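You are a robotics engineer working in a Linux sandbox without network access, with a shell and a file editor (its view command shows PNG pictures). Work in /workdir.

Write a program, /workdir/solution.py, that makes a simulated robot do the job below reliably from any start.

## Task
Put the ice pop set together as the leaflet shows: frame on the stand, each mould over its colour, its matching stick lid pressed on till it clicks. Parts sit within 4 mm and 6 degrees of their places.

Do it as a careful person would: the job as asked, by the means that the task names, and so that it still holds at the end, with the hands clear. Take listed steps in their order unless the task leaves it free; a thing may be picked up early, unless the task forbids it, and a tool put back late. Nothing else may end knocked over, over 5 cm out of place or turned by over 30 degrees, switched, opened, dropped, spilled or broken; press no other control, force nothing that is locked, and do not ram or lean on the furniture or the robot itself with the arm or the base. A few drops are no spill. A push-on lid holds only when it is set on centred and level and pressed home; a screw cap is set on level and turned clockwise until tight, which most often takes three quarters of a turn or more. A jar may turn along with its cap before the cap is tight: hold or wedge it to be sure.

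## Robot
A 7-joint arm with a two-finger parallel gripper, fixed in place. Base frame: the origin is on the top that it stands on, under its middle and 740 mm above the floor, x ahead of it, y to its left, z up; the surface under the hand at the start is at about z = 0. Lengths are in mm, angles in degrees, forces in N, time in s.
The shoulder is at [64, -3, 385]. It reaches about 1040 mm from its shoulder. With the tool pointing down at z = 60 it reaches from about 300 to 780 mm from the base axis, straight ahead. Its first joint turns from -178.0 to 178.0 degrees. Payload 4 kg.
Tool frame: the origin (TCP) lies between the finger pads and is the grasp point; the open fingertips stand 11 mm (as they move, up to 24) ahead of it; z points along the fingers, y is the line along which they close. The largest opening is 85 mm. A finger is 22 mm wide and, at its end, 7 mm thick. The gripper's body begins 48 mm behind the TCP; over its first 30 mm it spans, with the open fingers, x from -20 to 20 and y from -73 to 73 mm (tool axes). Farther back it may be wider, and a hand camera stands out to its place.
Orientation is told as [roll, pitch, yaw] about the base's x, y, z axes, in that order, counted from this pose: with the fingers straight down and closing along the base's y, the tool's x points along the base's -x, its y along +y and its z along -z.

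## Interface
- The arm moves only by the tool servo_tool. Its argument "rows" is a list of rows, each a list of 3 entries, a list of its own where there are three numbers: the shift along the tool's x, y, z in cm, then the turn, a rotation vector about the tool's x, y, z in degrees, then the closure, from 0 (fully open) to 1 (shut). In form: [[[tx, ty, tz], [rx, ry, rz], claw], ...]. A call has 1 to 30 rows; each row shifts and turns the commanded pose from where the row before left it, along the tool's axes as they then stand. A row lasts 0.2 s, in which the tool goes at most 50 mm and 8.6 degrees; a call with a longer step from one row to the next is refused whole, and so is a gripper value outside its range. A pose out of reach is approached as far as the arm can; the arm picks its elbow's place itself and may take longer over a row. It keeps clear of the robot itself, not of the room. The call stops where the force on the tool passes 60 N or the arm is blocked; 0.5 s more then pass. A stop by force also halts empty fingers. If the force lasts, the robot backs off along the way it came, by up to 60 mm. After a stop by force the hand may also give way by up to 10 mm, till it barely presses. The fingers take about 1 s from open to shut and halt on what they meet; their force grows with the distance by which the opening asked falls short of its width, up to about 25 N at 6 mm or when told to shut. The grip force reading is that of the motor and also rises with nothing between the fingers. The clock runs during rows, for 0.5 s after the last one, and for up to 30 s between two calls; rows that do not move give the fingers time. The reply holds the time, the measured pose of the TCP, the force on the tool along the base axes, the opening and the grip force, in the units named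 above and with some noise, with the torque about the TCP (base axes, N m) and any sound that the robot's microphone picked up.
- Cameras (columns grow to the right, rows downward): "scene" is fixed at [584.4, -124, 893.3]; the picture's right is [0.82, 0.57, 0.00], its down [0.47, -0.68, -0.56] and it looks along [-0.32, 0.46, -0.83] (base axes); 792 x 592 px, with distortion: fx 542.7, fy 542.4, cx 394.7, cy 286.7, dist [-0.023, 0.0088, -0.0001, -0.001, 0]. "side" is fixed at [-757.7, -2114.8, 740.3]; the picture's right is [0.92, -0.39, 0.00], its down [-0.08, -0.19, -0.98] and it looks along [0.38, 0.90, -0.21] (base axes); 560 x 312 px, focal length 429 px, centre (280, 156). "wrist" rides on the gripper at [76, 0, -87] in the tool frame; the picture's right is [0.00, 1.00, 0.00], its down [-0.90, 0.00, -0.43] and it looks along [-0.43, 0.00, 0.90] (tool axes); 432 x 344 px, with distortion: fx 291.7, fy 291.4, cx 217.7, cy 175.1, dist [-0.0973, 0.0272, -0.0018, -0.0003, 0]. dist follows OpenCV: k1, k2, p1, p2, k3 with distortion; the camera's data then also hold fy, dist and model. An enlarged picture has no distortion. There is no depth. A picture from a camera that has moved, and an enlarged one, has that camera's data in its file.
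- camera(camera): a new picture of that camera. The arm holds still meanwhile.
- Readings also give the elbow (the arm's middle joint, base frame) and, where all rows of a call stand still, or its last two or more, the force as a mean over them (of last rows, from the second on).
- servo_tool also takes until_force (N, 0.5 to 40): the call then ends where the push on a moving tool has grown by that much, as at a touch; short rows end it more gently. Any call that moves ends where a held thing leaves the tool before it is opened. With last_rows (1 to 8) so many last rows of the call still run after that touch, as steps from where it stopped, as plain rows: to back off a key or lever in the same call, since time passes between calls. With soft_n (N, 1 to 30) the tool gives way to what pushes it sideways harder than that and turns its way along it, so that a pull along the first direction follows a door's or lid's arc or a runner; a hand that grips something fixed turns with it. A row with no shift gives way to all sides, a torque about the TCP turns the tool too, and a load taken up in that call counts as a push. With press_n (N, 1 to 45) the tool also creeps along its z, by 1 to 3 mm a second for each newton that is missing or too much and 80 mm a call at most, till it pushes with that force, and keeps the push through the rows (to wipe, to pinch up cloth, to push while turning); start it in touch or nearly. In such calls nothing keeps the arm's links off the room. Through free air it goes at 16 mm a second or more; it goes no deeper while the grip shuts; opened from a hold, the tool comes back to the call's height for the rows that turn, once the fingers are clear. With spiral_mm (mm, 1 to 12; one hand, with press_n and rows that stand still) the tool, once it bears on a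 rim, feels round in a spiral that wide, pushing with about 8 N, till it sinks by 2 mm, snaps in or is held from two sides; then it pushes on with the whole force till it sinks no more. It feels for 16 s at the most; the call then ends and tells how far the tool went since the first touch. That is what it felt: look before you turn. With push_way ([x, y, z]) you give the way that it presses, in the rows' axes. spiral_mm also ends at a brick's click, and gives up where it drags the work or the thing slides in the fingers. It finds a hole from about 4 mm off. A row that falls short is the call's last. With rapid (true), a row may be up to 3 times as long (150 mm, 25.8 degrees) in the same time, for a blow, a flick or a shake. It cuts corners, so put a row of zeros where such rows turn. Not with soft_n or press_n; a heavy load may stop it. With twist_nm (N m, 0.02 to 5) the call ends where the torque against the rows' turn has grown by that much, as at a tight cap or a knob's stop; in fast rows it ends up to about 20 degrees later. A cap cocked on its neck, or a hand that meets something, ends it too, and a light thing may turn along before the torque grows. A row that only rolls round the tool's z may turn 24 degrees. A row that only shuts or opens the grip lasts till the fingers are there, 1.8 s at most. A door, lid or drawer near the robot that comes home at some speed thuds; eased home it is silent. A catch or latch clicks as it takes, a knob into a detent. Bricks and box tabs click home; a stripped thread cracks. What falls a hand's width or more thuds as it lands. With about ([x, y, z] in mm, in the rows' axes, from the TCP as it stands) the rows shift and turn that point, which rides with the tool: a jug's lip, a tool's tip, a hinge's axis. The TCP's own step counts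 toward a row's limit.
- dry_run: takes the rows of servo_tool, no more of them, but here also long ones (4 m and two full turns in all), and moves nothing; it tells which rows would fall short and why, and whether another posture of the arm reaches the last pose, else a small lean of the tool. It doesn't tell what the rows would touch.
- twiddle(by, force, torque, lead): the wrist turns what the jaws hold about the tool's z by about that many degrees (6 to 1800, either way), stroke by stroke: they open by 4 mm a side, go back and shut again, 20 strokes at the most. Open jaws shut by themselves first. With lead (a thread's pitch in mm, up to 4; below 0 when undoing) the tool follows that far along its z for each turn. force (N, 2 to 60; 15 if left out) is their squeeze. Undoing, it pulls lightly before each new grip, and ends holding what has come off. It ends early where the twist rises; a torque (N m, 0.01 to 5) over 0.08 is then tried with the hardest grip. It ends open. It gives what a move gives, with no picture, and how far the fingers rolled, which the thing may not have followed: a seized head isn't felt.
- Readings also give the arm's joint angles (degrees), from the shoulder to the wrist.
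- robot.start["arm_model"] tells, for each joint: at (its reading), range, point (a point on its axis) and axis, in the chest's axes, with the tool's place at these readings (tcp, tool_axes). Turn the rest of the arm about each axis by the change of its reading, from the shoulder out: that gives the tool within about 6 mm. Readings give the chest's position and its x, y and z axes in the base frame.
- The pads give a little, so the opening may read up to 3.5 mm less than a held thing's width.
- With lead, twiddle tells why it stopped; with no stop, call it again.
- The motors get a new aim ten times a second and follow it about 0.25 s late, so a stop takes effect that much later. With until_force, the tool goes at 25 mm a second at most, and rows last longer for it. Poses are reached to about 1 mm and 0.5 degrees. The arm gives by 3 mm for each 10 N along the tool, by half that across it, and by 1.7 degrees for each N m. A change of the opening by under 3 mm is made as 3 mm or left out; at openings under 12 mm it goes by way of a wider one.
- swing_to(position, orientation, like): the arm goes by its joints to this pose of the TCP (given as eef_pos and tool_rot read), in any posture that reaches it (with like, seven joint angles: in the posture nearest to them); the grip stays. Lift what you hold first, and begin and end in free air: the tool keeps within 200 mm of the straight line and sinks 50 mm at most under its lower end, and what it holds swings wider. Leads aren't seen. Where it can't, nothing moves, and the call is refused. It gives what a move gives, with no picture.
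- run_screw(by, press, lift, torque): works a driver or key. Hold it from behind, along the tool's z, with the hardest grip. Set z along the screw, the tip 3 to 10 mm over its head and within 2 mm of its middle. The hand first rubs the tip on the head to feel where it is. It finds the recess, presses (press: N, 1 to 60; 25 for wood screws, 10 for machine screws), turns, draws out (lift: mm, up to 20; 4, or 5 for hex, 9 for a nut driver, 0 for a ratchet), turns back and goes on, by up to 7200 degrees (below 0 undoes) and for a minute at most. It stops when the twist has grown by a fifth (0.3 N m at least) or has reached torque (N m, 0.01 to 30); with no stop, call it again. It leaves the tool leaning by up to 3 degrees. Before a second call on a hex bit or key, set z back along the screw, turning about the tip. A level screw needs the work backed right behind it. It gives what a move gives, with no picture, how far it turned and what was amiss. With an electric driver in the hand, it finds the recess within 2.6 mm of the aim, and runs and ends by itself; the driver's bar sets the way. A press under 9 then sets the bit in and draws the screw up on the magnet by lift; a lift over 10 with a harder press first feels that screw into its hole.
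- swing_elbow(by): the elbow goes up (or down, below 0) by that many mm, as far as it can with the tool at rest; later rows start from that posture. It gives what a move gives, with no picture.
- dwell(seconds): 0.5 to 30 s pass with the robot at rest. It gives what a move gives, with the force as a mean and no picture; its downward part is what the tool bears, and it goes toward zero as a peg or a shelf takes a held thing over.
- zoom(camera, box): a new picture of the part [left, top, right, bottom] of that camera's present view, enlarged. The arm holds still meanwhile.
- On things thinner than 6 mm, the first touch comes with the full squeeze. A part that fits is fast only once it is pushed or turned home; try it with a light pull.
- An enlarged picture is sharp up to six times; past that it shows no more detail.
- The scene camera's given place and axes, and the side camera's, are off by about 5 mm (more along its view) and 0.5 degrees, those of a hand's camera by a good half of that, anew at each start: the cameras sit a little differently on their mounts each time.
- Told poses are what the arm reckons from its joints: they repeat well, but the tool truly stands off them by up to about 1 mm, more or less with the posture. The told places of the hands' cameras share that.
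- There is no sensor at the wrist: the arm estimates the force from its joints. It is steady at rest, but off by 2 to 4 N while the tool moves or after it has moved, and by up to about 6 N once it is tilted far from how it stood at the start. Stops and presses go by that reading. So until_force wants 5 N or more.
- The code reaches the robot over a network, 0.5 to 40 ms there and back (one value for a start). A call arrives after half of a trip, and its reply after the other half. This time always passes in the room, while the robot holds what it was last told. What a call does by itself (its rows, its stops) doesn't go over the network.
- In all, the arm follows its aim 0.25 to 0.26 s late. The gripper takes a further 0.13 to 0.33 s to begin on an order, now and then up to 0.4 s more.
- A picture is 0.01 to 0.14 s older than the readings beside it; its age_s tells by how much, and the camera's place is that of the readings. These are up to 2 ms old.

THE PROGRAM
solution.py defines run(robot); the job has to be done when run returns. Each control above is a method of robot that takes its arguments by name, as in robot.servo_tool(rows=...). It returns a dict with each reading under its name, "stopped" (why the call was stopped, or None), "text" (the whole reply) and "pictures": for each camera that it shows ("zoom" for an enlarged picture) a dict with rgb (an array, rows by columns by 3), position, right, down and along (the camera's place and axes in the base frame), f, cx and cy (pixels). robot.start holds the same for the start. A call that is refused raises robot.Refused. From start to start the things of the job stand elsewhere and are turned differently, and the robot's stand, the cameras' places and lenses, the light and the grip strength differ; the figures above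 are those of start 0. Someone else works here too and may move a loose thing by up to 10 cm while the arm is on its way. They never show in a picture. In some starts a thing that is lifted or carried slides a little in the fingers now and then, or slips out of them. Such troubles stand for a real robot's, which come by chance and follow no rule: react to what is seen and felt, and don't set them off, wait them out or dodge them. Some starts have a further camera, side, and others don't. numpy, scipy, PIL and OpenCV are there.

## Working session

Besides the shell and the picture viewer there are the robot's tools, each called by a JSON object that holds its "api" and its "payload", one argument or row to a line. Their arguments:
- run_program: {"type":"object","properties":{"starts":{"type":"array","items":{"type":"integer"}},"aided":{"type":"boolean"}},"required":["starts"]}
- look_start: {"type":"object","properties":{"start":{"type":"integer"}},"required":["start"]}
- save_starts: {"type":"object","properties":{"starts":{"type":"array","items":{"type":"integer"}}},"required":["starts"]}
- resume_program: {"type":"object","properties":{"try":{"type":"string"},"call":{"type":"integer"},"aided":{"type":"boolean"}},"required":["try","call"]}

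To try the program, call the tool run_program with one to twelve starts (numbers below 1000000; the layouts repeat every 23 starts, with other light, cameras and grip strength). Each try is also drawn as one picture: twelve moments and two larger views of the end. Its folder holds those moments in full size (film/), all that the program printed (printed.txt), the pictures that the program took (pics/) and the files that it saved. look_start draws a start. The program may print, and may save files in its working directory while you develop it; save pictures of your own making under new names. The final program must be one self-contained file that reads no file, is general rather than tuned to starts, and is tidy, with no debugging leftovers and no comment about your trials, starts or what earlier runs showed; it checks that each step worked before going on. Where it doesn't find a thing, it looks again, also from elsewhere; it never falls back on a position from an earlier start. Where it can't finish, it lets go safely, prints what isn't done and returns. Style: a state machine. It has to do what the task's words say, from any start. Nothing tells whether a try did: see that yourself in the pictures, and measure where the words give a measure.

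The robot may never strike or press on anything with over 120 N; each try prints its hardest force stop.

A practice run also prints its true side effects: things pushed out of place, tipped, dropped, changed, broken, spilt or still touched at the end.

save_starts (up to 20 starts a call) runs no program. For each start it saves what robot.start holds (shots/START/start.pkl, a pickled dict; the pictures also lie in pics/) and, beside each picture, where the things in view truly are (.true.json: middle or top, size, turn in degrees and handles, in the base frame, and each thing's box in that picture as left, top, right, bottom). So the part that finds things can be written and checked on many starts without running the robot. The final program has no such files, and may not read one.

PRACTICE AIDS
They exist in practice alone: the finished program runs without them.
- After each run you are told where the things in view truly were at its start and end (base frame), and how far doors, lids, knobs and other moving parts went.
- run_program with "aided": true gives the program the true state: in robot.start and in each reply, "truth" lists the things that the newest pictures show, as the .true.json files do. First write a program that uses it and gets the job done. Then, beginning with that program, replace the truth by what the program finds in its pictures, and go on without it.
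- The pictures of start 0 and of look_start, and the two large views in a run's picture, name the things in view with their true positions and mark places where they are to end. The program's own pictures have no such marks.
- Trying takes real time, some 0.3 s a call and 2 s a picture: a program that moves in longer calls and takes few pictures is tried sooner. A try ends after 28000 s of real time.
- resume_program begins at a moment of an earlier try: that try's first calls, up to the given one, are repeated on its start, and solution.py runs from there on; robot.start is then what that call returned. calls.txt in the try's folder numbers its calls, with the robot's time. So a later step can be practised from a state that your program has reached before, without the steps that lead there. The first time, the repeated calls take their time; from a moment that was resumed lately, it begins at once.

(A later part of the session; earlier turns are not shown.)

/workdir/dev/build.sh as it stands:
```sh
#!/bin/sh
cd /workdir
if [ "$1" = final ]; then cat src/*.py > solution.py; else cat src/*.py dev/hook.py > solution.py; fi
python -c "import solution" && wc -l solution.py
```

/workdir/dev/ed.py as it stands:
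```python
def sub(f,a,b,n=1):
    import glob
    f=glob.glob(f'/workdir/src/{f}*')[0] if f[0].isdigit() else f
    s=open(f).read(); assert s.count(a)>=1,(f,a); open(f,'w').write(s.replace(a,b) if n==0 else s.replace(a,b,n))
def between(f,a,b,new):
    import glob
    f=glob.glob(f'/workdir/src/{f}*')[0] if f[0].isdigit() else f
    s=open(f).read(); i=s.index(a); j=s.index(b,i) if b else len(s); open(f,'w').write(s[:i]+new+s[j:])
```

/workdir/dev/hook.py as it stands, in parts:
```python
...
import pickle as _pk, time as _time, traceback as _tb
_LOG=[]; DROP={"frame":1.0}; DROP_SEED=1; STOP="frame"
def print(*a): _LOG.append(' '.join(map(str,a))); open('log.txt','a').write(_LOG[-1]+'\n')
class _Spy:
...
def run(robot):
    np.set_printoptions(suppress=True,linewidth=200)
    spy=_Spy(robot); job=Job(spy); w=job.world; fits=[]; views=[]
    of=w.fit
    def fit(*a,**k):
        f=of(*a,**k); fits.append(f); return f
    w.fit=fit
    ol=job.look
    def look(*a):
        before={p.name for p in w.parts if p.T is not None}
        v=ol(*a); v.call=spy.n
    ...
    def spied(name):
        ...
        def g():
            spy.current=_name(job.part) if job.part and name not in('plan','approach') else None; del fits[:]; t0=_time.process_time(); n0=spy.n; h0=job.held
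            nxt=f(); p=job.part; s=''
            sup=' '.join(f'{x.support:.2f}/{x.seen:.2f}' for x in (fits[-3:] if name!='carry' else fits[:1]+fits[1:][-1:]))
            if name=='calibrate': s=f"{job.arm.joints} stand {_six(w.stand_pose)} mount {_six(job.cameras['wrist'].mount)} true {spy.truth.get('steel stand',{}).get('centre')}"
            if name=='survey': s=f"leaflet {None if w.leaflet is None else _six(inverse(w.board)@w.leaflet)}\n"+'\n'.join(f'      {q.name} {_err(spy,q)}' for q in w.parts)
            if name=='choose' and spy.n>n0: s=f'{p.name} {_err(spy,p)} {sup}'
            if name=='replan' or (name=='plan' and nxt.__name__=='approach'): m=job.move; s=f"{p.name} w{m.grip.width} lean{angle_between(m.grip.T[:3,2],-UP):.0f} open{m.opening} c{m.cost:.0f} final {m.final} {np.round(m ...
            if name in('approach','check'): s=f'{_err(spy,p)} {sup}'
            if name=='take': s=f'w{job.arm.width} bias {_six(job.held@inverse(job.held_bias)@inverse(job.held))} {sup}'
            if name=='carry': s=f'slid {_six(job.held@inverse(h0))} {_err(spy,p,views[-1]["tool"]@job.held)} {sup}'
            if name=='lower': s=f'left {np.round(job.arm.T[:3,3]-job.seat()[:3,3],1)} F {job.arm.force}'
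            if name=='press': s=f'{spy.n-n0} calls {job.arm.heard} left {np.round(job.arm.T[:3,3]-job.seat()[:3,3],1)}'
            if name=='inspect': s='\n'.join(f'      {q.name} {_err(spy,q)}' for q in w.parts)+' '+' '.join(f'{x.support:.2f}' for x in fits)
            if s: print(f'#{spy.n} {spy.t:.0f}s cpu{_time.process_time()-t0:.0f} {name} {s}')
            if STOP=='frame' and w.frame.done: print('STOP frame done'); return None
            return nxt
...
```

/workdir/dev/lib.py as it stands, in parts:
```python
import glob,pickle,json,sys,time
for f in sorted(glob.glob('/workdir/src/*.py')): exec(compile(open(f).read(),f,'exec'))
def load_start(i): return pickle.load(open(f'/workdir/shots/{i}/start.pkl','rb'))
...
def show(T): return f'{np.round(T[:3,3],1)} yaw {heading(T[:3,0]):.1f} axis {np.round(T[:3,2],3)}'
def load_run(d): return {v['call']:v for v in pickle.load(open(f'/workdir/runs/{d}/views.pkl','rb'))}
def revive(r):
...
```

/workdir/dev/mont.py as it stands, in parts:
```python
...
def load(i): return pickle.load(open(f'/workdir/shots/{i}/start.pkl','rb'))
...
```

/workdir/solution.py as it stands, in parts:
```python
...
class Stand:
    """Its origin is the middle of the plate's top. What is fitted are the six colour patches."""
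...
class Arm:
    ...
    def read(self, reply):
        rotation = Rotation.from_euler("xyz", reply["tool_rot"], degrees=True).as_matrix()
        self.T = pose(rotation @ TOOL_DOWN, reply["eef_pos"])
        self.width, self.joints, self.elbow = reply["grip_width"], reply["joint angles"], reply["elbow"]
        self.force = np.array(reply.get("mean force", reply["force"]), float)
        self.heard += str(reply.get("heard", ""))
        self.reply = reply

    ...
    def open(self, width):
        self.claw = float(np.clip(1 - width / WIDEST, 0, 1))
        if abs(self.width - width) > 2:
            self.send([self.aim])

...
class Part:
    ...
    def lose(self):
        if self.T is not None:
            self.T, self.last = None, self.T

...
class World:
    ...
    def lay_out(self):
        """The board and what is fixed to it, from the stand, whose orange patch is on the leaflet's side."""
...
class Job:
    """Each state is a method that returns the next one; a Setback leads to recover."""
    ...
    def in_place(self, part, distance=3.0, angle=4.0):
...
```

{"api": "run_program", "payload": {
  "starts": [777001,6,2,3,7,12,13,15],
  "aided": true
}}

```text
start 777001: the program ran to its end; ended at 98 s after 95 calls; force stops 0; side effects: none; picture: runs/020_start777001/film.png
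truly, at the start (base frame, mm): white frame middle [455.0, 370.0, 34.0], turned -90.0 degrees; red pop mould middle [496.0, 709.0, 57.0], turned -159.0 degrees; orange pop mould middle [222.0, 683.0, 57.0], turned 8.0 degrees; yellow pop mould middle [384.0, 775.0, 57.0], turned -98.0 degrees; green pop mould middle [505.0, 761.0, 57.0], turned 154.0 degrees; blue pop mould middle [331.0, 670.0, 57.0], turned -130.0 degrees; purple pop mould middle [207.0, 543.0, 57.0], turned 43.0 degrees; red stick lid middle [295.0, 50.0, 66.0], turned -90.0 degrees; orange stick lid middle [445.0, 135.0, 66.0], turned -90.0 degrees; yellow stick lid middle [370.0, 135.0, 66.0], turned -90.0 degrees; green stick lid middle [445.0, 50.0, 66.0], turned -90.0 degrees; blue stick lid middle [295.0, 135.0, 66.0], turned -90.0 degrees; purple stick lid middle [370.0, 50.0, 66.0], turned -90.0 degrees; grey prep board middle [350.0, 370.0, 36.0], turned -90.0 degrees; steel stand middle [275.0, 370.0, 43.0], turned -90.0 degrees; leaflet middle [653.0, 349.0, 133.0], turned -93.0 degrees
truly, at the end (base frame, mm): white frame middle [275.0, 370.0, 72.0], turned -90.0 degrees; red pop mould middle [496.0, 709.0, 57.0], turned -159.0 degrees; orange pop mould middle [222.0, 683.0, 57.0], turned 8.0 degrees; yellow pop mould middle [384.0, 775.0, 57.0], turned -98.0 degrees; green pop mould middle [505.0, 761.0, 57.0], turned 154.0 degrees; blue pop mould middle [331.0, 670.0, 57.0], turned -130.0 degrees; purple pop mould middle [207.0, 543.0, 57.0], turned 43.0 degrees; red stick lid middle [295.0, 50.0, 66.0], turned -90.0 degrees; orange stick lid middle [445.0, 135.0, 66.0], turned -90.0 degrees; yellow stick lid middle [370.0, 135.0, 66.0], turned -90.0 degrees; green stick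 lid middle [445.0, 50.0, 66.0], turned -90.0 degrees; blue stick lid middle [295.0, 135.0, 66.0], turned -90.0 degrees; purple stick lid middle [370.0, 50.0, 66.0], turned -90.0 degrees; steel stand middle [275.0, 370.0, 43.0], turned -90.0 degrees; grey prep board middle [350.0, 370.0, 36.0], turned -90.0 degrees; leaflet middle [653.0, 349.0, 133.0], turned -93.0 degrees
Not done: yellow mould, orange mould, red mould, purple mould, blue mould, green mould, yellow lid, orange lid, red lid, purple lid, blue lid, green lid

start 6: the program ran to its end; ended at 99 s after 82 calls; force stops 0; side effects: none; picture: runs/020_start6/film.png
truly, at the start (base frame, mm): white frame middle [619.0, 46.0, 34.0], turned -135.0 degrees; red pop mould middle [725.0, 272.0, 57.0], turned -135.0 degrees; orange pop mould middle [603.0, 393.0, 57.0], turned 62.0 degrees; yellow pop mould middle [635.0, 269.0, 57.0], turned 35.0 degrees; green pop mould middle [788.0, 433.0, 57.0], turned 29.0 degrees; blue pop mould middle [964.0, 189.0, 11.0], turned 58.0 degrees; purple pop mould middle [672.0, 325.0, 57.0], turned -135.0 degrees; red stick lid middle [279.0, -67.0, 66.0], turned -135.0 degrees; orange stick lid middle [445.0, -113.0, 66.0], turned -135.0 degrees; yellow stick lid middle [392.0, -60.0, 66.0], turned -135.0 degrees; green stick lid middle [385.0, -173.0, 66.0], turned -135.0 degrees; blue stick lid middle [339.0, -7.0, 66.0], turned -135.0 degrees; purple stick lid middle [332.0, -120.0, 66.0], turned -135.0 degrees; leaflet middle [713.0, -146.0, 133.0], turned -133.0 degrees; grey prep board middle [544.0, 120.0, 36.0], turned -135.0 degrees; steel stand middle [491.0, 173.0, 43.0], turned -135.0 degrees
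truly, at the end (base frame, mm): white frame middle [492.0, 173.0, 72.0], turned -135.0 degrees; red pop mould middle [725.0, 272.0, 57.0], turned -135.0 degrees; orange pop mould middle [603.0, 393.0, 57.0], turned 62.0 degrees; yellow pop mould middle [635.0, 269.0, 57.0], turned 35.0 degrees; green pop mould middle [788.0, 433.0, 57.0], turned 29.0 degrees; blue pop mould middle [964.0, 189.0, 11.0], turned 58.0 degrees; purple pop mould middle [672.0, 325.0, 57.0], turned -135.0 degrees; red stick lid middle [279.0, -67.0, 66.0], turned -135.0 degrees; orange stick lid middle [445.0, -113.0, 66.0], turned -135.0 degrees; yellow stick lid middle [392.0, -60.0, 66.0], turned -135.0 degrees; green stick lid middle [385.0, -173.0, 66.0], turned -135.0 degrees; blue stick lid middle [339.0, -7.0, 66.0], turned -135.0 degrees; purple stick lid middle [332.0, -120.0, 66.0], turned -135.0 degrees; steel stand middle [491.0, 173.0, 43.0], turned -135.0 degrees; grey prep board middle [544.0, 120.0, 36.0], turned -135.0 degrees; leaflet middle [713.0, -146.0, 133.0], turned -133.0 degrees
Not done: yellow mould, orange mould, red mould, purple mould, blue mould, green mould, yellow lid, orange lid, red lid, purple lid, blue lid, green lid

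start 2: the program ran to its end; ended at 99 s after 82 calls; force stops 0; side effects: none; picture: runs/020_start2/film.png
truly, at the start (base frame, mm): white frame middle [405.0, 370.0, 34.0], turned -90.0 degrees; red pop mould middle [469.0, 727.0, 57.0], turned -34.0 degrees; orange pop mould middle [184.0, 673.0, 57.0], turned 129.0 degrees; yellow pop mould middle [435.0, 629.0, 57.0], turned -4.0 degrees; green pop mould middle [357.0, 665.0, 57.0], turned 91.0 degrees; blue pop mould middle [353.0, 741.0, 57.0], turned -107.0 degrees; purple pop mould middle [168.0, 527.0, 57.0], turned 72.0 degrees; red stick lid middle [245.0, 50.0, 66.0], turned -90.0 degrees; orange stick lid middle [395.0, 135.0, 66.0], turned -90.0 degrees; yellow stick lid middle [320.0, 135.0, 66.0], turned -90.0 degrees; green stick lid middle [395.0, 50.0, 66.0], turned -90.0 degrees; blue stick lid middle [245.0, 135.0, 66.0], turned -90.0 degrees; purple stick lid middle [320.0, 50.0, 66.0], turned -90.0 degrees; steel stand middle [225.0, 370.0, 43.0], turned -90.0 degrees; grey prep board middle [300.0, 370.0, 36.0], turned -90.0 degrees; leaflet middle [596.0, 462.0, 133.0], turned -90.0 degrees
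truly, at the end (base frame, mm): white frame middle [225.0, 371.0, 72.0], turned -90.0 degrees; red pop mould middle [469.0, 727.0, 57.0], turned -34.0 degrees; orange pop mould middle [184.0, 673.0, 57.0], turned 129.0 degrees; yellow pop mould middle [435.0, 629.0, 57.0], turned -4.0 degrees; green pop mould middle [357.0, 665.0, 57.0], turned 91.0 degrees; blue pop mould middle [353.0, 741.0, 57.0], turned -107.0 degrees; purple pop mould middle [168.0, 527.0, 57.0], turned 72.0 degrees; red stick lid middle [245.0, 50.0, 66.0], turned -90.0 degrees; orange stick lid middle [395.0, 135.0, 66.0], turned -90.0 degrees; yellow stick lid middle [320.0, 135.0, 66.0], turned -90.0 degrees; green stick lid middle [395.0, 50.0, 66.0], turned -90.0 degrees; blue stick lid middle [245.0, 135.0, 66.0], turned -90.0 degrees; purple stick lid middle [320.0, 50.0, 66.0], turned -90.0 degrees; steel stand middle [225.0, 370.0, 43.0], turned -90.0 degrees; grey prep board middle [300.0, 370.0, 36.0], turned -90.0 degrees; leaflet middle [596.0, 462.0, 133.0], turned -90.0 degrees
Not done: yellow mould, orange mould, red mould, purple mould, blue mould, green mould, yellow lid, orange lid, red lid, purple lid, blue lid, green lid

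start 3: the program ran to its end; ended at 76 s after 59 calls; force stops 0; side effects: none; picture: runs/020_start3/film.png
truly, at the start (base frame, mm): white frame middle [455.0, 220.0, 34.0], turned -90.0 degrees; red pop mould middle [370.0, 455.0, 57.0], turned -90.0 degrees; orange pop mould middle [196.0, 472.0, 57.0], turned -137.0 degrees; yellow pop mould middle [526.0, 459.0, 57.0], turned 162.0 degrees; green pop mould middle [438.0, 601.0, 57.0], turned -74.0 degrees; blue pop mould middle [336.0, 617.0, 57.0], turned 61.0 degrees; purple pop mould middle [261.0, 617.0, 57.0], turned -142.0 degrees; red stick lid middle [295.0, -100.0, 66.0], turned -90.0 degrees; orange stick lid middle [445.0, -15.0, 66.0], turned -90.0 degrees; yellow stick lid middle [370.0, -15.0, 66.0], turned -90.0 degrees; green stick lid middle [445.0, -100.0, 66.0], turned -90.0 degrees; blue stick lid middle [295.0, -15.0, 66.0], turned -90.0 degrees; purple stick lid middle [370.0, -100.0, 66.0], turned -90.0 degrees; steel stand middle [275.0, 220.0, 43.0], turned -90.0 degrees
truly, at the end (base frame, mm): white frame middle [276.0, 219.0, 72.0], turned -90.0 degrees; red pop mould middle [370.0, 455.0, 57.0], turned -90.0 degrees; orange pop mould middle [196.0, 472.0, 57.0], turned -137.0 degrees; yellow pop mould middle [526.0, 459.0, 57.0], turned 162.0 degrees; green pop mould middle [438.0, 601.0, 57.0], turned -74.0 degrees; blue pop mould middle [336.0, 617.0, 57.0], turned 61.0 degrees; purple pop mould middle [261.0, 617.0, 57.0], turned -142.0 degrees; red stick lid middle [295.0, -100.0, 66.0], turned -90.0 degrees; orange stick lid middle [445.0, -15.0, 66.0], turned -90.0 degrees; yellow stick lid middle [370.0, -15.0, 66.0], turned -90.0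 degrees; green stick lid middle [445.0, -100.0, 66.0], turned -90.0 degrees; blue stick lid middle [295.0, -15.0, 66.0], turned -90.0 degrees; purple stick lid middle [370.0, -100.0, 66.0], turned -90.0 degrees; steel stand middle [275.0, 220.0, 43.0], turned -90.0 degrees; grey prep board middle [350.0, 220.0, 36.0], turned -90.0 degrees; leaflet middle [663.0, 222.0, 133.0], turned -89.0 degrees
Not done: yellow mould, orange mould, red mould, purple mould, blue mould, green mould, yellow lid, orange lid, red lid, purple lid, blue lid, green lid

start 7: the program ran to its end; ended at 72 s after 63 calls; force stops 0; side effects: none; picture: runs/020_start7/film.png
truly, at the start (base frame, mm): white frame middle [455.0, 370.0, 34.0], turned -90.0 degrees; red pop mould middle [370.0, 605.0, 57.0], turned -90.0 degrees; orange pop mould middle [259.0, 690.0, 57.0], turned -120.0 degrees; yellow pop mould middle [466.0, 760.0, 57.0], turned 22.0 degrees; green pop mould middle [345.0, 774.0, 57.0], turned 165.0 degrees; blue pop mould middle [502.0, 681.0, 57.0], turned -146.0 degrees; purple pop mould middle [205.0, 539.0, 57.0], turned 130.0 degrees; red stick lid middle [295.0, 50.0, 66.0], turned -90.0 degrees; orange stick lid middle [445.0, 135.0, 66.0], turned -90.0 degrees; yellow stick lid middle [370.0, 135.0, 66.0], turned -90.0 degrees; green stick lid middle [445.0, 50.0, 66.0], turned -90.0 degrees; blue stick lid middle [295.0, 135.0, 66.0], turned -90.0 degrees; purple stick lid middle [370.0, 50.0, 66.0], turned -90.0 degrees; grey prep board middle [350.0, 370.0, 36.0], turned -90.0 degrees; steel stand middle [275.0, 370.0, 43.0], turned -90.0 degrees; leaflet middle [663.0, 392.0, 133.0], turned -90.0 degrees
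truly, at the end (base frame, mm): white frame middle [275.0, 370.0, 72.0], turned -90.0 degrees; red pop mould middle [370.0, 605.0, 57.0], turned -90.0 degrees; orange pop mould middle [259.0, 690.0, 57.0], turned -120.0 degrees; yellow pop mould middle [466.0, 760.0, 57.0], turned 22.0 degrees; green pop mould middle [345.0, 774.0, 57.0], turned 165.0 degrees; blue pop mould middle [502.0, 681.0, 57.0], turned -146.0 degrees; purple pop mould middle [205.0, 539.0, 57.0], turned 130.0 degrees; red stick lid middle [295.0, 50.0, 66.0], turned -90.0 degrees; orange stick lid middle [445.0, 135.0, 66.0], turned -90.0 degrees; yellow stick lid middle [370.0, 135.0, 66.0], turned -90.0 degrees; green stick lid middle [445.0, 50.0, 66.0], turned -90.0 degrees; blue stick lid middle [295.0, 135.0, 66.0], turned -90.0 degrees; purple stick lid middle [370.0, 50.0, 66.0], turned -90.0 degrees; grey prep board middle [350.0, 370.0, 36.0], turned -90.0 degrees; steel stand middle [275.0, 370.0, 43.0], turned -90.0 degrees; leaflet middle [663.0, 392.0, 133.0], turned -90.0 degrees
Not done: yellow mould, orange mould, red mould, purple mould, blue mould, green mould, yellow lid, orange lid, red lid, purple lid, blue lid, green lid

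start 12: the program ran to its end; ended at 97 s after 82 calls; force stops 0; side effects: none; picture: runs/020_start12/film.png
truly, at the start (base frame, mm): white frame middle [405.0, 270.0, 34.0], turned -90.0 degrees; red pop mould middle [373.0, 640.0, 57.0], turned -81.0 degrees; orange pop mould middle [194.0, 560.0, 57.0], turned -88.0 degrees; yellow pop mould middle [439.0, 547.0, 57.0], turned -40.0 degrees; green pop mould middle [290.0, 677.0, 57.0], turned -151.0 degrees; blue pop mould middle [465.0, 632.0, 57.0], turned 178.0 degrees; purple pop mould middle [169.0, 476.0, 57.0], turned 156.0 degrees; red stick lid middle [245.0, -50.0, 66.0], turned -90.0 degrees; orange stick lid middle [395.0, 35.0, 66.0], turned -90.0 degrees; yellow stick lid middle [320.0, 35.0, 66.0], turned -90.0 degrees; green stick lid middle [395.0, -50.0, 66.0], turned -90.0 degrees; blue stick lid middle [245.0, 35.0, 66.0], turned -90.0 degrees; purple stick lid middle [320.0, -50.0, 66.0], turned -90.0 degrees; steel stand middle [225.0, 270.0, 43.0], turned -90.0 degrees; grey prep board middle [300.0, 270.0, 36.0], turned -90.0 degrees; leaflet middle [605.0, 278.0, 133.0], turned -93.0 degrees
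truly, at the end (base frame, mm): white frame middle [225.0, 270.0, 72.0], turned -90.0 degrees; red pop mould middle [373.0, 640.0, 57.0], turned -81.0 degrees; orange pop mould middle [194.0, 560.0, 57.0], turned -88.0 degrees; yellow pop mould middle [439.0, 547.0, 57.0], turned -40.0 degrees; green pop mould middle [290.0, 677.0, 57.0], turned -151.0 degrees; blue pop mould middle [465.0, 632.0, 57.0], turned 178.0 degrees; purple pop mould middle [169.0, 476.0, 57.0], turned 156.0 degrees; red stick lid middle [245.0, -50.0, 66.0], turned -90.0 degrees; orange stick lid middle [395.0, 35.0, 66.0], turned -90.0 degrees; yellow stick lid middle [320.0, 35.0, 66.0], turned -90.0 degrees; green stick lid middle [395.0, -50.0, 66.0], turned -90.0 degrees; blue stick lid middle [245.0, 35.0, 66.0], turned -90.0 degrees; purple stick lid middle [320.0, -50.0, 66.0], turned -90.0 degrees; steel stand middle [225.0, 270.0, 43.0], turned -90.0 degrees; grey prep board middle [300.0, 270.0, 36.0], turned -90.0 degrees; leaflet middle [605.0, 278.0, 133.0], turned -93.0 degrees
Not done: yellow mould, orange mould, red mould, purple mould, blue mould, green mould, yellow lid, orange lid, red lid, purple lid, blue lid, green lid

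start 13: the program ran to its end; ended at 124 s after 110 calls; force stops 0; side effects: none; picture: runs/020_start13/film.png
truly, at the start (base frame, mm): white frame middle [455.0, 320.0, 34.0], turned -90.0 degrees; red pop mould middle [369.0, 693.0, 57.0], turned -172.0 degrees; orange pop mould middle [263.0, 700.0, 57.0], turned -90.0 degrees; yellow pop mould middle [451.0, 727.0, 57.0], turned -178.0 degrees; green pop mould middle [336.0, 556.0, 57.0], turned -113.0 degrees; blue pop mould middle [481.0, 590.0, 57.0], turned -160.0 degrees; purple pop mould middle [211.0, 549.0, 57.0], turned -23.0 degrees; red stick lid middle [295.0, 0.0, 66.0], turned -90.0 degrees; orange stick lid middle [445.0, 85.0, 66.0], turned -90.0 degrees; yellow stick lid middle [370.0, 85.0, 66.0], turned -90.0 degrees; green stick lid middle [445.0, 0.0, 66.0], turned -90.0 degrees; blue stick lid middle [295.0, 85.0, 66.0], turned -90.0 degrees; purple stick lid middle [370.0, 0.0, 66.0], turned -90.0 degrees; leaflet middle [661.0, 298.0, 133.0], turned -91.0 degrees; grey prep board middle [350.0, 320.0, 36.0], turned -90.0 degrees
truly, at the end (base frame, mm): white frame middle [275.0, 319.0, 72.0], turned -90.0 degrees; red pop mould middle [369.0, 693.0, 57.0], turned -172.0 degrees; orange pop mould middle [263.0, 700.0, 57.0], turned -90.0 degrees; yellow pop mould middle [451.0, 727.0, 57.0], turned -178.0 degrees; green pop mould middle [336.0, 556.0, 57.0], turned -113.0 degrees; blue pop mould middle [481.0, 590.0, 57.0], turned -160.0 degrees; purple pop mould middle [211.0, 549.0, 57.0], turned -23.0 degrees; red stick lid middle [295.0, 0.0, 66.0], turned -90.0 degrees; orange stick lid middle [445.0, 85.0, 66.0], turned -90.0 degrees;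 yellow stick lid middle [370.0, 85.0, 66.0], turned -90.0 degrees; green stick lid middle [445.0, 0.0, 66.0], turned -90.0 degrees; blue stick lid middle [295.0, 85.0, 66.0], turned -90.0 degrees; purple stick lid middle [370.0, 0.0, 66.0], turned -90.0 degrees; steel stand middle [275.0, 320.0, 43.0], turned -90.0 degrees; grey prep board middle [350.0, 320.0, 36.0], turned -90.0 degrees; leaflet middle [661.0, 298.0, 133.0], turned -91.0 degrees
Not done: yellow mould, orange mould, red mould, purple mould, blue mould, green mould, yellow lid, orange lid, red lid, purple lid, blue lid, green lid

start 15: the program ran to its end; ended at 91 s after 82 calls; force stops 0; side effects: none; picture: runs/020_start15/film.png
truly, at the start (base frame, mm): white frame middle [455.0, 370.0, 34.0], turned -90.0 degrees; red pop mould middle [496.0, 709.0, 57.0], turned -159.0 degrees; orange pop mould middle [222.0, 683.0, 57.0], turned 8.0 degrees; yellow pop mould middle [384.0, 775.0, 57.0], turned -98.0 degrees; green pop mould middle [505.0, 761.0, 57.0], turned 154.0 degrees; blue pop mould middle [331.0, 670.0, 57.0], turned -130.0 degrees; purple pop mould middle [207.0, 543.0, 57.0], turned 43.0 degrees; red stick lid middle [295.0, 50.0, 66.0], turned -90.0 degrees; orange stick lid middle [445.0, 135.0, 66.0], turned -90.0 degrees; yellow stick lid middle [370.0, 135.0, 66.0], turned -90.0 degrees; green stick lid middle [445.0, 50.0, 66.0], turned -90.0 degrees; blue stick lid middle [295.0, 135.0, 66.0], turned -90.0 degrees; purple stick lid middle [370.0, 50.0, 66.0], turned -90.0 degrees; leaflet middle [653.0, 349.0, 133.0], turned -93.0 degrees; grey prep board middle [350.0, 370.0, 36.0], turned -90.0 degrees; steel stand middle [275.0, 370.0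, 43.0], turned -90.0 degrees
truly, at the end (base frame, mm): white frame middle [275.0, 371.0, 72.0], turned -90.0 degrees; red pop mould middle [496.0, 709.0, 57.0], turned -159.0 degrees; orange pop mould middle [222.0, 683.0, 57.0], turned 8.0 degrees; yellow pop mould middle [384.0, 775.0, 57.0], turned -98.0 degrees; green pop mould middle [505.0, 761.0, 57.0], turned 154.0 degrees; blue pop mould middle [331.0, 670.0, 57.0], turned -130.0 degrees; purple pop mould middle [207.0, 543.0, 57.0], turned 43.0 degrees; red stick lid middle [295.0, 50.0, 66.0], turned -90.0 degrees; orange stick lid middle [445.0, 135.0, 66.0], turned -90.0 degrees; yellow stick lid middle [370.0, 135.0, 66.0], turned -90.0 degrees; green stick lid middle [445.0, 50.0, 66.0], turned -90.0 degrees; blue stick lid middle [295.0, 135.0, 66.0], turned -90.0 degrees; purple stick lid middle [370.0, 50.0, 66.0], turned -90.0 degrees; steel stand middle [275.0, 370.0, 43.0], turned -90.0 degrees; grey prep board middle [350.0, 370.0, 36.0], turned -90.0 degrees; leaflet middle [653.0, 349.0, 133.0], turned -93.0 degrees
Not done: yellow mould, orange mould, red mould, purple mould, blue mould, green mould, yellow lid, orange lid, red lid, purple lid, blue lid, green lid
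```

```bash
cd /workdir; for d in runs/020_*; do echo "== $d"; sed -n '/INJECTED\|left the tool/,$p' $d/log.txt | grep -E "INJECTED|left the tool|choose|^[a-z]+:|plan frame|MOVED" | cut -c1-135; done; sed -n '/ survey /,$p' runs/020_start777001/log.txt | grep -v "^      [a-z]* \(mould\|lid\)" | cut -c1-170
```

```text
== runs/020_start12
carry: INJECTED drop of frame at row 5 of 8
#63 78s cpu4 choose frame [231.5 271.2  62.7] y89.9 t28.6 ERR [-0.5  0.2  0.7] -0.1 tilt 29 0.95/0.97 0.95/0.97 0.50/0.98
#64 78s cpu0 plan frame w12 lean0 open34 c20 final True [225. 270.  66.]
== runs/020_start13
carry: INJECTED drop of frame at row 5 of 8
#66 84s cpu3 choose frame [283.8 323.9  63.6] y90.2 t29.5 ERR [-0.2  0.9  0.6] 0.2 tilt 29 0.90/1.00 0.32/0.98 0.31/0.98
#67 84s cpu0 plan frame w12 lean0 open34 c21 final True [275. 321.  66.]
      #77 ! stopped in row 2: the held thing left the tool; the commanded pose is now the measured one {} [273.1, 323.8, 147.8] [1.0, 1
carry: stopped in row 2: the held thing left the tool
#91 107s cpu2 choose frame [284.8 323.9  63.8] y90.2 t30.0 ERR [-0.2  0.9  0.8] 0.2 tilt 30 0.69/1.00 0.26/0.98 0.22/0.98
#92 107s cpu0 plan frame w12 lean0 open34 c22 final True [275. 321.  66.]
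== runs/020_start15
carry: INJECTED drop of frame at row 3 of 8
#63 74s cpu2 choose frame [382.9 378.2  59.4] y89.8 t25.4 ERR [-0.1  0.2 -0.6] -0.2 tilt 26 0.89/1.00 0.25/0.62 0.30/0.65
#64 74s cpu0 plan frame w12 lean0 open34 c20 final True [275. 370.  66.]
== runs/020_start2
carry: INJECTED drop of frame at row 2 of 9
#63 79s cpu2 choose frame [402.1 369.1  33.7] y89.7 t0.1 ERR [ 0.1  0.1 -0.3] -0.3 tilt 0 0.59/1.00 0.54/0.99 0.97/1.00
#64 79s cpu0 plan frame w12 lean0 open34 c3 final True [225. 370.  66.]
== runs/020_start3
carry: INJECTED drop of frame at row 6 of 8
== runs/020_start6
carry: INJECTED drop of frame at row 1 of 8
#63 80s cpu2 choose frame [613.6  52.4  33.7] y45.0 t0.1 ERR [ 0.6 -0.6 -0.3] -0.0 tilt 0 0.54/1.00 0.52/1.00 0.97/1.00
#64 80s cpu0 plan frame w12 lean0 open34 c3 final True [492. 173.  66.]
== runs/020_start7
carry: INJECTED drop of frame at row 5 of 8
#63 72s cpu4 choose frame [275.5 369.   70.7] y89.4 t0.0 ERR [ 0.5 -1.  -1.3] -0.6 tilt 0 0.86/0.95 0.56/0.91 0.85/0.95
== runs/020_start777001
carry: INJECTED drop of frame at row 5 of 8
#76 82s cpu6 choose frame [285.3 374.   63.1] y89.9 t29.6 ERR [0.3 0.  0.1] -0.1 tilt 30 0.94/1.00 0.16/0.92 0.21/0.65
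#77 82s cpu0 plan frame w12 lean0 open34 c21 final True [275. 370.  66.]
#37 30s cpu15 survey leaflet [208.3 -17.5   0.    0.   -0.   -2.9]
      frame [455.3 370.1  34.3] y89.9 t0.0 ERR [0.3 0.1 0.3] -0.1 tilt 0
#38 30s cpu0 plan frame w12 lean0 open34 c3 final True [275. 370.  66.]
#42 49s cpu0 approach [455.2 370.4  34.3] y89.9 t0.0 ERR [0.2 0.4 0.3] -0.1 tilt 0 0.99/0.58
#46 53s cpu0 take w12.0 bias [ 0.4  0.2  0.1  0.  -0.2  0. ] 0.97/0.37
carry: INJECTED drop of frame at row 5 of 8
#76 82s cpu6 choose frame [285.3 374.   63.1] y89.9 t29.6 ERR [0.3 0.  0.1] -0.1 tilt 30 0.94/1.00 0.16/0.92 0.21/0.65
#77 82s cpu0 plan frame w12 lean0 open34 c21 final True [275. 370.  66.]
#81 85s cpu0 approach [285.5 374.3  63.3] y89.8 t29.6 ERR [0.5 0.3 0.3] -0.2 tilt 30 0.94/0.58
#85 90s cpu0 take w12.0 bias [ 0.6  0.2 -0.3 -0.3 -0.   0.1] 0.90/0.37
#91 94s cpu0 carry slid [ 0.1 -0.   0.   0.  -0.   0. ] [275.1 370.2  95.9] y90.0 t0.1 ERR [ 0.1  0.2 -0.1] -0.0 tilt 1 0.84/0.37
#92 96s cpu0 lower left [0.1 0.5 0. ] F [-0.7  0.3  0.5]
#95 98s cpu0 check [275.5 370.7  72.1] y89.6 t0.1 ERR [0.5 0.7 0.1] -0.4 tilt 0 0.95/0.50
STOP frame done
Not done: yellow mould, orange mould, red mould, purple mould, blue mould, green mould, yellow lid, orange lid, red lid, purple lid, blue lid, green lid
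dry 12s
```

```bash
cd /workdir; sed -i 's/DROP={"frame":1.0}/DROP={}/' dev/hook.py; dev/build.sh
```

```text
1842 solution.py
```

{"api": "run_program", "payload": {
  "starts": [777001],
  "aided": true
}}

```text
start 777001: the program ran to its end; ended at 62 s after 56 calls; force stops 0; side effects: none; picture: runs/021_start777001/film.png
truly, at the start (base frame, mm): white frame middle [455.0, 370.0, 34.0], turned -90.0 degrees; red pop mould middle [496.0, 709.0, 57.0], turned -159.0 degrees; orange pop mould middle [222.0, 683.0, 57.0], turned 8.0 degrees; yellow pop mould middle [384.0, 775.0, 57.0], turned -98.0 degrees; green pop mould middle [505.0, 761.0, 57.0], turned 154.0 degrees; blue pop mould middle [331.0, 670.0, 57.0], turned -130.0 degrees; purple pop mould middle [207.0, 543.0, 57.0], turned 43.0 degrees; red stick lid middle [295.0, 50.0, 66.0], turned -90.0 degrees; orange stick lid middle [445.0, 135.0, 66.0], turned -90.0 degrees; yellow stick lid middle [370.0, 135.0, 66.0], turned -90.0 degrees; green stick lid middle [445.0, 50.0, 66.0], turned -90.0 degrees; blue stick lid middle [295.0, 135.0, 66.0], turned -90.0 degrees; purple stick lid middle [370.0, 50.0, 66.0], turned -90.0 degrees; grey prep board middle [350.0, 370.0, 36.0], turned -90.0 degrees; steel stand middle [275.0, 370.0, 43.0], turned -90.0 degrees; leaflet middle [653.0, 349.0, 133.0], turned -93.0 degrees
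truly, at the end (base frame, mm): white frame middle [276.0, 371.0, 72.0], turned -90.0 degrees; red pop mould middle [496.0, 709.0, 57.0], turned -159.0 degrees; orange pop mould middle [222.0, 683.0, 57.0], turned 8.0 degrees; yellow pop mould middle [384.0, 775.0, 57.0], turned -98.0 degrees; green pop mould middle [505.0, 761.0, 57.0], turned 154.0 degrees; blue pop mould middle [331.0, 670.0, 57.0], turned -130.0 degrees; purple pop mould middle [207.0, 543.0, 57.0], turned 43.0 degrees; red stick lid middle [295.0, 50.0, 66.0], turned -90.0 degrees; orange stick lid middle [445.0, 135.0, 66.0], turned -90.0 degrees; yellow stick lid middle [370.0, 135.0, 66.0], turned -90.0 degrees; green stick lid middle [445.0, 50.0, 66.0], turned -90.0 degrees; blue stick lid middle [295.0, 135.0, 66.0], turned -90.0 degrees; purple stick lid middle [370.0, 50.0, 66.0], turned -90.0 degrees; steel stand middle [275.0, 370.0, 43.0], turned -90.0 degrees; grey prep board middle [350.0, 370.0, 36.0], turned -90.0 degrees; leaflet middle [653.0, 349.0, 133.0], turned -93.0 degrees
Not done: yellow mould, orange mould, red mould, purple mould, blue mould, green mould, yellow lid, orange lid, red lid, purple lid, blue lid, green lid
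```

```bash
cd /workdir; sed -n '/ survey /,$p' runs/021_start777001/log.txt | grep -v "^      [a-z]* \(mould\|lid\)" | cut -c1-170
```

```text
#37 32s cpu13 survey leaflet [208.2 -17.5   0.    0.   -0.   -2.8]
      frame [455.1 369.9  34.3] y89.9 t0.0 ERR [ 0.1 -0.1  0.3] -0.1 tilt 0
#38 32s cpu0 plan frame w12 lean0 open34 c3 final True [275. 370.  66.]
#42 49s cpu0 approach [455.1 370.3  34.4] y89.9 t0.0 ERR [0.1 0.3 0.4] -0.1 tilt 0 0.98/0.59
#46 54s cpu0 take w12.0 bias [ 0.   0.1 -0.1 -0.1 -0.   0.1] 0.97/0.37
#52 58s cpu0 carry slid [ 0.2  0.  -0.1  0.1 -0.1  0. ] [275.  370.1  95.6] y89.8 t0.3 ERR [0.  0.1 0.6] -0.2 tilt 0 0.85/0.37
#53 60s cpu0 lower left [0.7 0.8 0. ] F [-0.3 -0.3 -0.3]
#56 62s cpu0 check [275.8 370.9  72.2] y89.8 t0.1 ERR [-0.2 -0.1  0.2] -0.2 tilt 0 0.96/0.50
STOP frame done
Not done: yellow mould, orange mould, red mould, purple mould, blue mould, green mould, yellow lid, orange lid, red lid, purple lid, blue lid, green lid
dry 8s
```

```bash
cd /workdir; cat > dev/resume.py <<'E'
# usage: resume.py RUNDIR call part  -> builds solution.py that goes on from that view's knowledge
import pickle,sys,glob,numpy as np
d,c,n=sys.argv[1],int(sys.argv[2]),sys.argv[3].replace('_',' ')
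r=[v for v in pickle.load(open(f'/workdir/runs/{d}/views.pkl','rb')) if v['call']<=c][-1]
L=lambda a:None if a is None else np.asarray(a).tolist()
K=dict(stand=L(r['stand']),slots=r['slots'],mount=L(r['mount']),leaflet=L(r['leaflet']),parts={k:(L(a),L(b)) for k,(a,b) in r['parts'].items()},part=n)
hook=open('/workdir/dev/hook.py').read()
hook=hook.replace("spy=_Spy(robot); job=Job(spy); w=job.world;","""spy=_Spy(robot); spy.start=dict(robot.start,pictures={c:robot.camera(camera=c)['pictures'][c] for c in('wrist','scene')}); job=Job(spy); w=job.world
    K=%r; A=lambda a:None if a is None else np.array(a)
    w.stand=Stand(K['slots']); w.stand_pose=A(K['stand']); w.lay_out(); w.leaflet=A(K['leaflet']); job.cameras['wrist'].mount=A(K['mount'])
    for p in w.parts:
        p.T,p.last=map(A,K['parts'][p.name]); p.clicked=True; p.done=p.name!=K['part'] and job.in_place(p); p.clicked=p.done
        if p.name==K['part']: p.lose()
    job.unwind=lambda: job.choose
   """%K)
open('/workdir/solution.py','w').write(''.join(open(f).read() for f in sorted(glob.glob('/workdir/src/*.py')))+hook)
E
python3 dev/resume.py 019_start777001 73 frame; python3 -c "import solution"; sed -n 72,74p runs/019_start777001/calls.txt
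```

```text
72 81.0 s servo_tool
73 81.0 s camera
74 84.1 s dry_run
```

{"api": "resume_program", "payload": {
  "try": "019_start777001",
  "call": 72,
  "aided": true
}}

```text
start 777001: the program crashed; ended at 81 s after 2 calls; force stops 0; side effects: none; picture: runs/022_start777001/film.png
truly, at the start (base frame, mm): white frame middle [455.0, 370.0, 34.0], turned -90.0 degrees; red pop mould middle [496.0, 709.0, 57.0], turned -159.0 degrees; orange pop mould middle [222.0, 683.0, 57.0], turned 8.0 degrees; yellow pop mould middle [384.0, 775.0, 57.0], turned -98.0 degrees; green pop mould middle [505.0, 761.0, 57.0], turned 154.0 degrees; blue pop mould middle [331.0, 670.0, 57.0], turned -130.0 degrees; purple pop mould middle [207.0, 543.0, 57.0], turned 43.0 degrees; red stick lid middle [295.0, 50.0, 66.0], turned -90.0 degrees; orange stick lid middle [445.0, 135.0, 66.0], turned -90.0 degrees; yellow stick lid middle [370.0, 135.0, 66.0], turned -90.0 degrees; green stick lid middle [445.0, 50.0, 66.0], turned -90.0 degrees; blue stick lid middle [295.0, 135.0, 66.0], turned -90.0 degrees; purple stick lid middle [370.0, 50.0, 66.0], turned -90.0 degrees; grey prep board middle [350.0, 370.0, 36.0], turned -90.0 degrees; steel stand middle [275.0, 370.0, 43.0], turned -90.0 degrees; leaflet middle [653.0, 349.0, 133.0], turned -93.0 degrees
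truly, at the end (base frame, mm): white frame middle [354.0, 378.0, 65.0], turned -90.0 degrees; red pop mould middle [496.0, 709.0, 57.0], turned -159.0 degrees; orange pop mould middle [222.0, 683.0, 57.0], turned 8.0 degrees; yellow pop mould middle [384.0, 775.0, 57.0], turned -98.0 degrees; green pop mould middle [505.0, 761.0, 57.0], turned 154.0 degrees; blue pop mould middle [331.0, 670.0, 57.0], turned -130.0 degrees; purple pop mould middle [207.0, 543.0, 57.0], turned 43.0 degrees; red stick lid middle [295.0, 50.0, 66.0], turned -90.0 degrees; orange stick lid middle [445.0, 135.0, 66.0], turned -90.0 degrees; yellow stick lid middle [370.0, 135.0, 66.0], turned -90.0 degrees; green stick lid middle [445.0, 50.0, 66.0], turned -90.0 degrees; blue stick lid middle [295.0, 135.0, 66.0], turned -90.0 degrees; purple stick lid middle [370.0, 50.0, 66.0], turned -90.0 degrees; steel stand middle [275.0, 370.0, 43.0], turned -90.0 degrees; grey prep board middle [350.0, 370.0, 36.0], turned -90.0 degrees
Traceback (most recent call last):
  File "solution.py", line 1810, in run
    rng=np.random.default_rng(int(robot.start['pictures']['scene']['rgb'].astype(np.int64).sum())+DROP_SEED); dropped=set(); ot=job.travel
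                                  ~~~~~~~~~~~~~~~~~~~~~~~^^^^^^^^^
KeyError: 'scene'
```

```bash
cd /workdir; cut -c1-170 runs/022_start777001/log.txt | head -30
```

```text
cut: runs/022_start777001/log.txt: No such file or directory
```

```bash
cd /workdir; sed -i "s/int(robot.start\['pictures'\]\['scene'\]/int(spy.start['pictures']['scene']/" dev/hook.py; python3 dev/resume.py 019_start777001 73 frame; python3 -c "import solution"
```

```text
(no output)
```

{"api": "resume_program", "payload": {
  "try": "019_start777001",
  "call": 72,
  "aided": true
}}

```text
start 777001: the program ran to its end; ended at 107 s after 33 calls; force stops 0; side effects: none; picture: runs/023_start777001/film.png
truly, at the start (base frame, mm): white frame middle [455.0, 370.0, 34.0], turned -90.0 degrees; red pop mould middle [496.0, 709.0, 57.0], turned -159.0 degrees; orange pop mould middle [222.0, 683.0, 57.0], turned 8.0 degrees; yellow pop mould middle [384.0, 775.0, 57.0], turned -98.0 degrees; green pop mould middle [505.0, 761.0, 57.0], turned 154.0 degrees; blue pop mould middle [331.0, 670.0, 57.0], turned -130.0 degrees; purple pop mould middle [207.0, 543.0, 57.0], turned 43.0 degrees; red stick lid middle [295.0, 50.0, 66.0], turned -90.0 degrees; orange stick lid middle [445.0, 135.0, 66.0], turned -90.0 degrees; yellow stick lid middle [370.0, 135.0, 66.0], turned -90.0 degrees; green stick lid middle [445.0, 50.0, 66.0], turned -90.0 degrees; blue stick lid middle [295.0, 135.0, 66.0], turned -90.0 degrees; purple stick lid middle [370.0, 50.0, 66.0], turned -90.0 degrees; grey prep board middle [350.0, 370.0, 36.0], turned -90.0 degrees; steel stand middle [275.0, 370.0, 43.0], turned -90.0 degrees; leaflet middle [653.0, 349.0, 133.0], turned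 -93.0 degrees
truly, at the end (base frame, mm): white frame middle [274.0, 370.0, 72.0], turned -90.0 degrees; red pop mould middle [496.0, 709.0, 57.0], turned -159.0 degrees; orange pop mould middle [222.0, 683.0, 57.0], turned 8.0 degrees; yellow pop mould middle [384.0, 775.0, 57.0], turned -98.0 degrees; green pop mould middle [505.0, 761.0, 57.0], turned 154.0 degrees; blue pop mould middle [331.0, 670.0, 57.0], turned -130.0 degrees; purple pop mould middle [207.0, 543.0, 57.0], turned 43.0 degrees; red stick lid middle [295.0, 50.0, 66.0], turned -90.0 degrees; orange stick lid middle [445.0, 135.0, 66.0], turned -90.0 degrees; yellow stick lid middle [370.0, 135.0, 66.0], turned -90.0 degrees; green stick lid middle [445.0, 50.0, 66.0], turned -90.0 degrees; blue stick lid middle [295.0, 135.0, 66.0], turned -90.0 degrees; purple stick lid middle [370.0, 50.0, 66.0], turned -90.0 degrees; steel stand middle [275.0, 370.0, 43.0], turned -90.0 degrees; grey prep board middle [350.0, 370.0, 36.0], turned -90.0 degrees; leaflet middle [653.0, 349.0, 133.0], turned -93.0 degrees
Not done: yellow mould, orange mould, red mould, purple mould, blue mould, green mould, yellow lid, orange lid, red lid, purple lid, blue lid, green lid
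```

```bash
cd /workdir; cut -c1-170 runs/023_start777001/log.txt | head -30
```

```text
#12 90s cpu2 choose frame [356.  376.6  65.3] y90.0 t43.4 ERR [ 2.  -1.4  0.3] -0.0 tilt 43 0.80/0.98 0.08/0.96 0.25/0.58
#13 90s cpu0 plan frame w12 lean0 open34 c31 final True [275. 370.  66.]
#17 94s cpu0 approach [356.7 378.5  64.5] y90.1 t43.3 ERR [ 2.7  0.5 -0.5] 0.1 tilt 43 0.72/0.55
#21 99s cpu0 take w12.0 bias [0. 0. 0. 0. 0. 0.] 0.74/0.37
#27 103s cpu0 carry slid [-0.2  1.7  0.5 -0.4  0.1  0.8] [277.7 370.3  94.6] y88.9 t0.5 ERR [2.7 0.3 0.6] -0.1 tilt 1 0.71/0.38
#28 105s cpu0 lower left [ 1.2 -0.1  1.7] F [ 3.   2.5 -2.1]
#31 107s cpu0 check [276.9 370.1  72.1] y89.9 t0.1 ERR [2.9 0.1 0.1] -0.1 tilt 0 0.95/0.52
STOP frame done
Not done: yellow mould, orange mould, red mould, purple mould, blue mould, green mould, yellow lid, orange lid, red lid, purple lid, blue lid, green lid
dry 1s
```

```bash
cd /workdir; python3 - <<'E'
exec(open('/workdir/dev/ed.py').read())
r='/workdir/dev/resume.py'
sub(r,"part=n)","part=n,eye=L(np.linalg.inv(r['tool'])@r['told']))")
sub(r,"    job.unwind=","    job.eye=A(K['eye']); globals()['STOP']=K['part']\n    job.unwind=")
h='/workdir/dev/hook.py'
sub(h,"if STOP=='frame' and w.frame.done: print('STOP frame done')","if any(q.name==STOP and q.done for q in w.parts): print('STOP done')")
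sub(h,'STOP="frame"','STOP=None')
E
python3 dev/resume.py 016_start14 108 yellow_mould; python3 -c "import solution"; sed -n 107,108p runs/016_start14/calls.txt; sed -n 461,463p runs/016_start4/calls.txt
```

```text
107 119.3 s servo_tool
108 119.3 s camera
461 516.7 s dry_run
462 519.4 s servo_tool
463 519.5 s camera
```

{"api": "resume_program", "payload": {
  "try": "016_start14",
  "call": 107,
  "aided": true
}}

```text
start 14: the program ran to its end; ended at 224 s after 71 calls; force stops 0; side effects: none; picture: runs/024_start14/film.png
truly, at the start (base frame, mm): white frame middle [455.0, 320.0, 34.0], turned -90.0 degrees; red pop mould middle [407.0, 613.0, 57.0], turned 91.0 degrees; orange pop mould middle [232.0, 572.0, 57.0], turned 11.0 degrees; yellow pop mould middle [432.0, 677.0, 57.0], turned -178.0 degrees; green pop mould middle [496.0, 708.0, 57.0], turned -177.0 degrees; blue pop mould middle [328.0, 707.0, 57.0], turned -87.0 degrees; purple pop mould middle [253.0, 482.0, 57.0], turned 16.0 degrees; red stick lid middle [295.0, 0.0, 66.0], turned -90.0 degrees; orange stick lid middle [445.0, 85.0, 66.0], turned -90.0 degrees; yellow stick lid middle [370.0, 85.0, 66.0], turned -90.0 degrees; green stick lid middle [445.0, 0.0, 66.0], turned -90.0 degrees; blue stick lid middle [295.0, 85.0, 66.0], turned -90.0 degrees; purple stick lid middle [370.0, 0.0, 66.0], turned -90.0 degrees; steel stand middle [275.0, 320.0, 43.0], turned -90.0 degrees; grey prep board middle [350.0, 320.0, 36.0], turned -90.0 degrees; leaflet middle [650.0, 353.0, 133.0], turned -90.0 degrees
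truly, at the end (base frame, mm): white frame middle [275.0, 319.0, 72.0], turned -90.0 degrees; red pop mould middle [407.0, 613.0, 57.0], turned 91.0 degrees; orange pop mould middle [232.0, 572.0, 57.0], turned 11.0 degrees; yellow pop mould middle [310.0, 252.0, 65.0], turned 90.0 degrees; green pop mould middle [496.0, 708.0, 57.0], turned -177.0 degrees; blue pop mould middle [328.0, 707.0, 57.0], turned -87.0 degrees; purple pop mould middle [253.0, 482.0, 57.0], turned 16.0 degrees; red stick lid middle [295.0, 0.0, 66.0], turned -90.0 degrees; orange stick lid middle [445.0, 85.0, 66.0], turned -90.0 degrees; yellow stick lid middle [370.0, 85.0, 66.0], turned -90.0 degrees; green stick lid middle [445.0, 0.0, 66.0], turned -90.0 degrees; blue stick lid middle [295.0, 85.0, 66.0], turned -90.0 degrees; purple stick lid middle [370.0, 0.0, 66.0], turned -90.0 degrees; grey prep board middle [350.0, 320.0, 36.0], turned -90.0 degrees; steel stand middle [275.0, 320.0, 43.0], turned -90.0 degrees; leaflet middle [650.0, 353.0, 133.0], turned -90.0 degrees
Not done: orange mould, red mould, purple mould, blue mould, green mould, yellow lid, orange lid, red lid, purple lid, blue lid, green lid
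```

```bash
cd /workdir; cut -c1-170 runs/024_start14/log.txt | head -30; python3 dev/resume.py 016_start4 463 green_mould
```

```text
#12 127s cpu1 choose yellow mould [382.1 272.1  29.5] y-2.9 t89.4 ERR [ 1.1  0.1 -0.5] 0.1 tilt 89 0.07/0.77 0.91/1.00 0.67/1.00
#13 127s cpu42 plan yellow mould w44 lean90 open58 c216 final False [425. 482.  24.]
#17 160s cpu0 approach [381.8 272.3  29.4] y-3.0 t89.3 ERR [ 0.8  0.3 -0.6] -0.0 tilt 89 0.92/1.00
#21 165s cpu0 take w49.7 bias [0. 0. 0. 0. 0. 0.] 0.67/1.00
#26 173s cpu4 carry slid [ 0.5  0.3  1.3 -0.  -0.9 -0.8] [424.7 440.2  79.2] y0.6 t88.3 ERR [ 1.7  0.2 -2.8] -0.4 tilt 89 0.74/1.00 0.27/1.00
#27 176s cpu0 lower left [-0.1  0.3  5.3] F [-2.8 -2.9  2.4]
#30 178s cpu0 check [425.  439.2  24.9] y-1.5 t89.0 ERR [-0.   0.2 -0.1] -0.5 tilt 89 0.88/1.00
#31 178s cpu3 plan yellow mould w44 lean40 open66 c75 final False [425. 439.  14.]
#36 185s cpu0 approach [424.5 439.4  24.8] y-1.5 t88.9 ERR [-0.5  0.4 -0.2] -0.5 tilt 89 0.87/1.00
#40 190s cpu0 take w43.5 bias [ 0. -0.  0.  0.  0.  0.] 0.89/0.84
#45 198s cpu3 carry slid [ 2.2  0.1  1.5  0.2 -2.6 -0.2] [426.3 438.7 111.6] y29.9 t2.6 ERR [ 0.3 -0.3 -1.4] -0.1 tilt 0 0.93/0.83 0.06/0.73
#46 201s cpu0 lower left [ 0.2  0.2 -1.2] F [0.7 0.4 2.2]
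#49 203s cpu0 check [424.3 442.2  56. ] y30.1 t0.2 ERR [ 0.3  0.2 -1. ] 0.1 tilt 0 0.86/0.98
#50 203s cpu0 plan yellow mould w24 lean0 open46 c3 final True [311. 252.  21.]
#55 209s cpu0 approach [424.7 441.5  56.1] y30.0 t0.2 ERR [ 0.7 -0.5 -0.9] 0.0 tilt 0 0.93/1.00
#59 214s cpu0 take w23.5 bias [0.4 0.4 0.9 0.2 0.4 0. ] 0.92/0.60
#65 219s cpu0 carry slid [-0.1 -0.1  0.1 -0.  -0.2  0. ] [310.6 251.5 118.8] y89.7 t0.2 ERR [0.6 0.5 0.8] -0.3 tilt 0 0.94/0.60 0.98/0.47
#66 222s cpu0 lower left [-0.5  0.1  1.1] F [-2.6 -0.5  1.2]
#69 224s cpu0 check [311.  252.1  63.9] y90.2 t0.0 ERR [ 1.   0.1 -1.1] 0.2 tilt 0 0.97/1.00
STOP done
Not done: orange mould, red mould, purple mould, blue mould, green mould, yellow lid, orange lid, red lid, purple lid, blue lid, green lid
dry 18s
```

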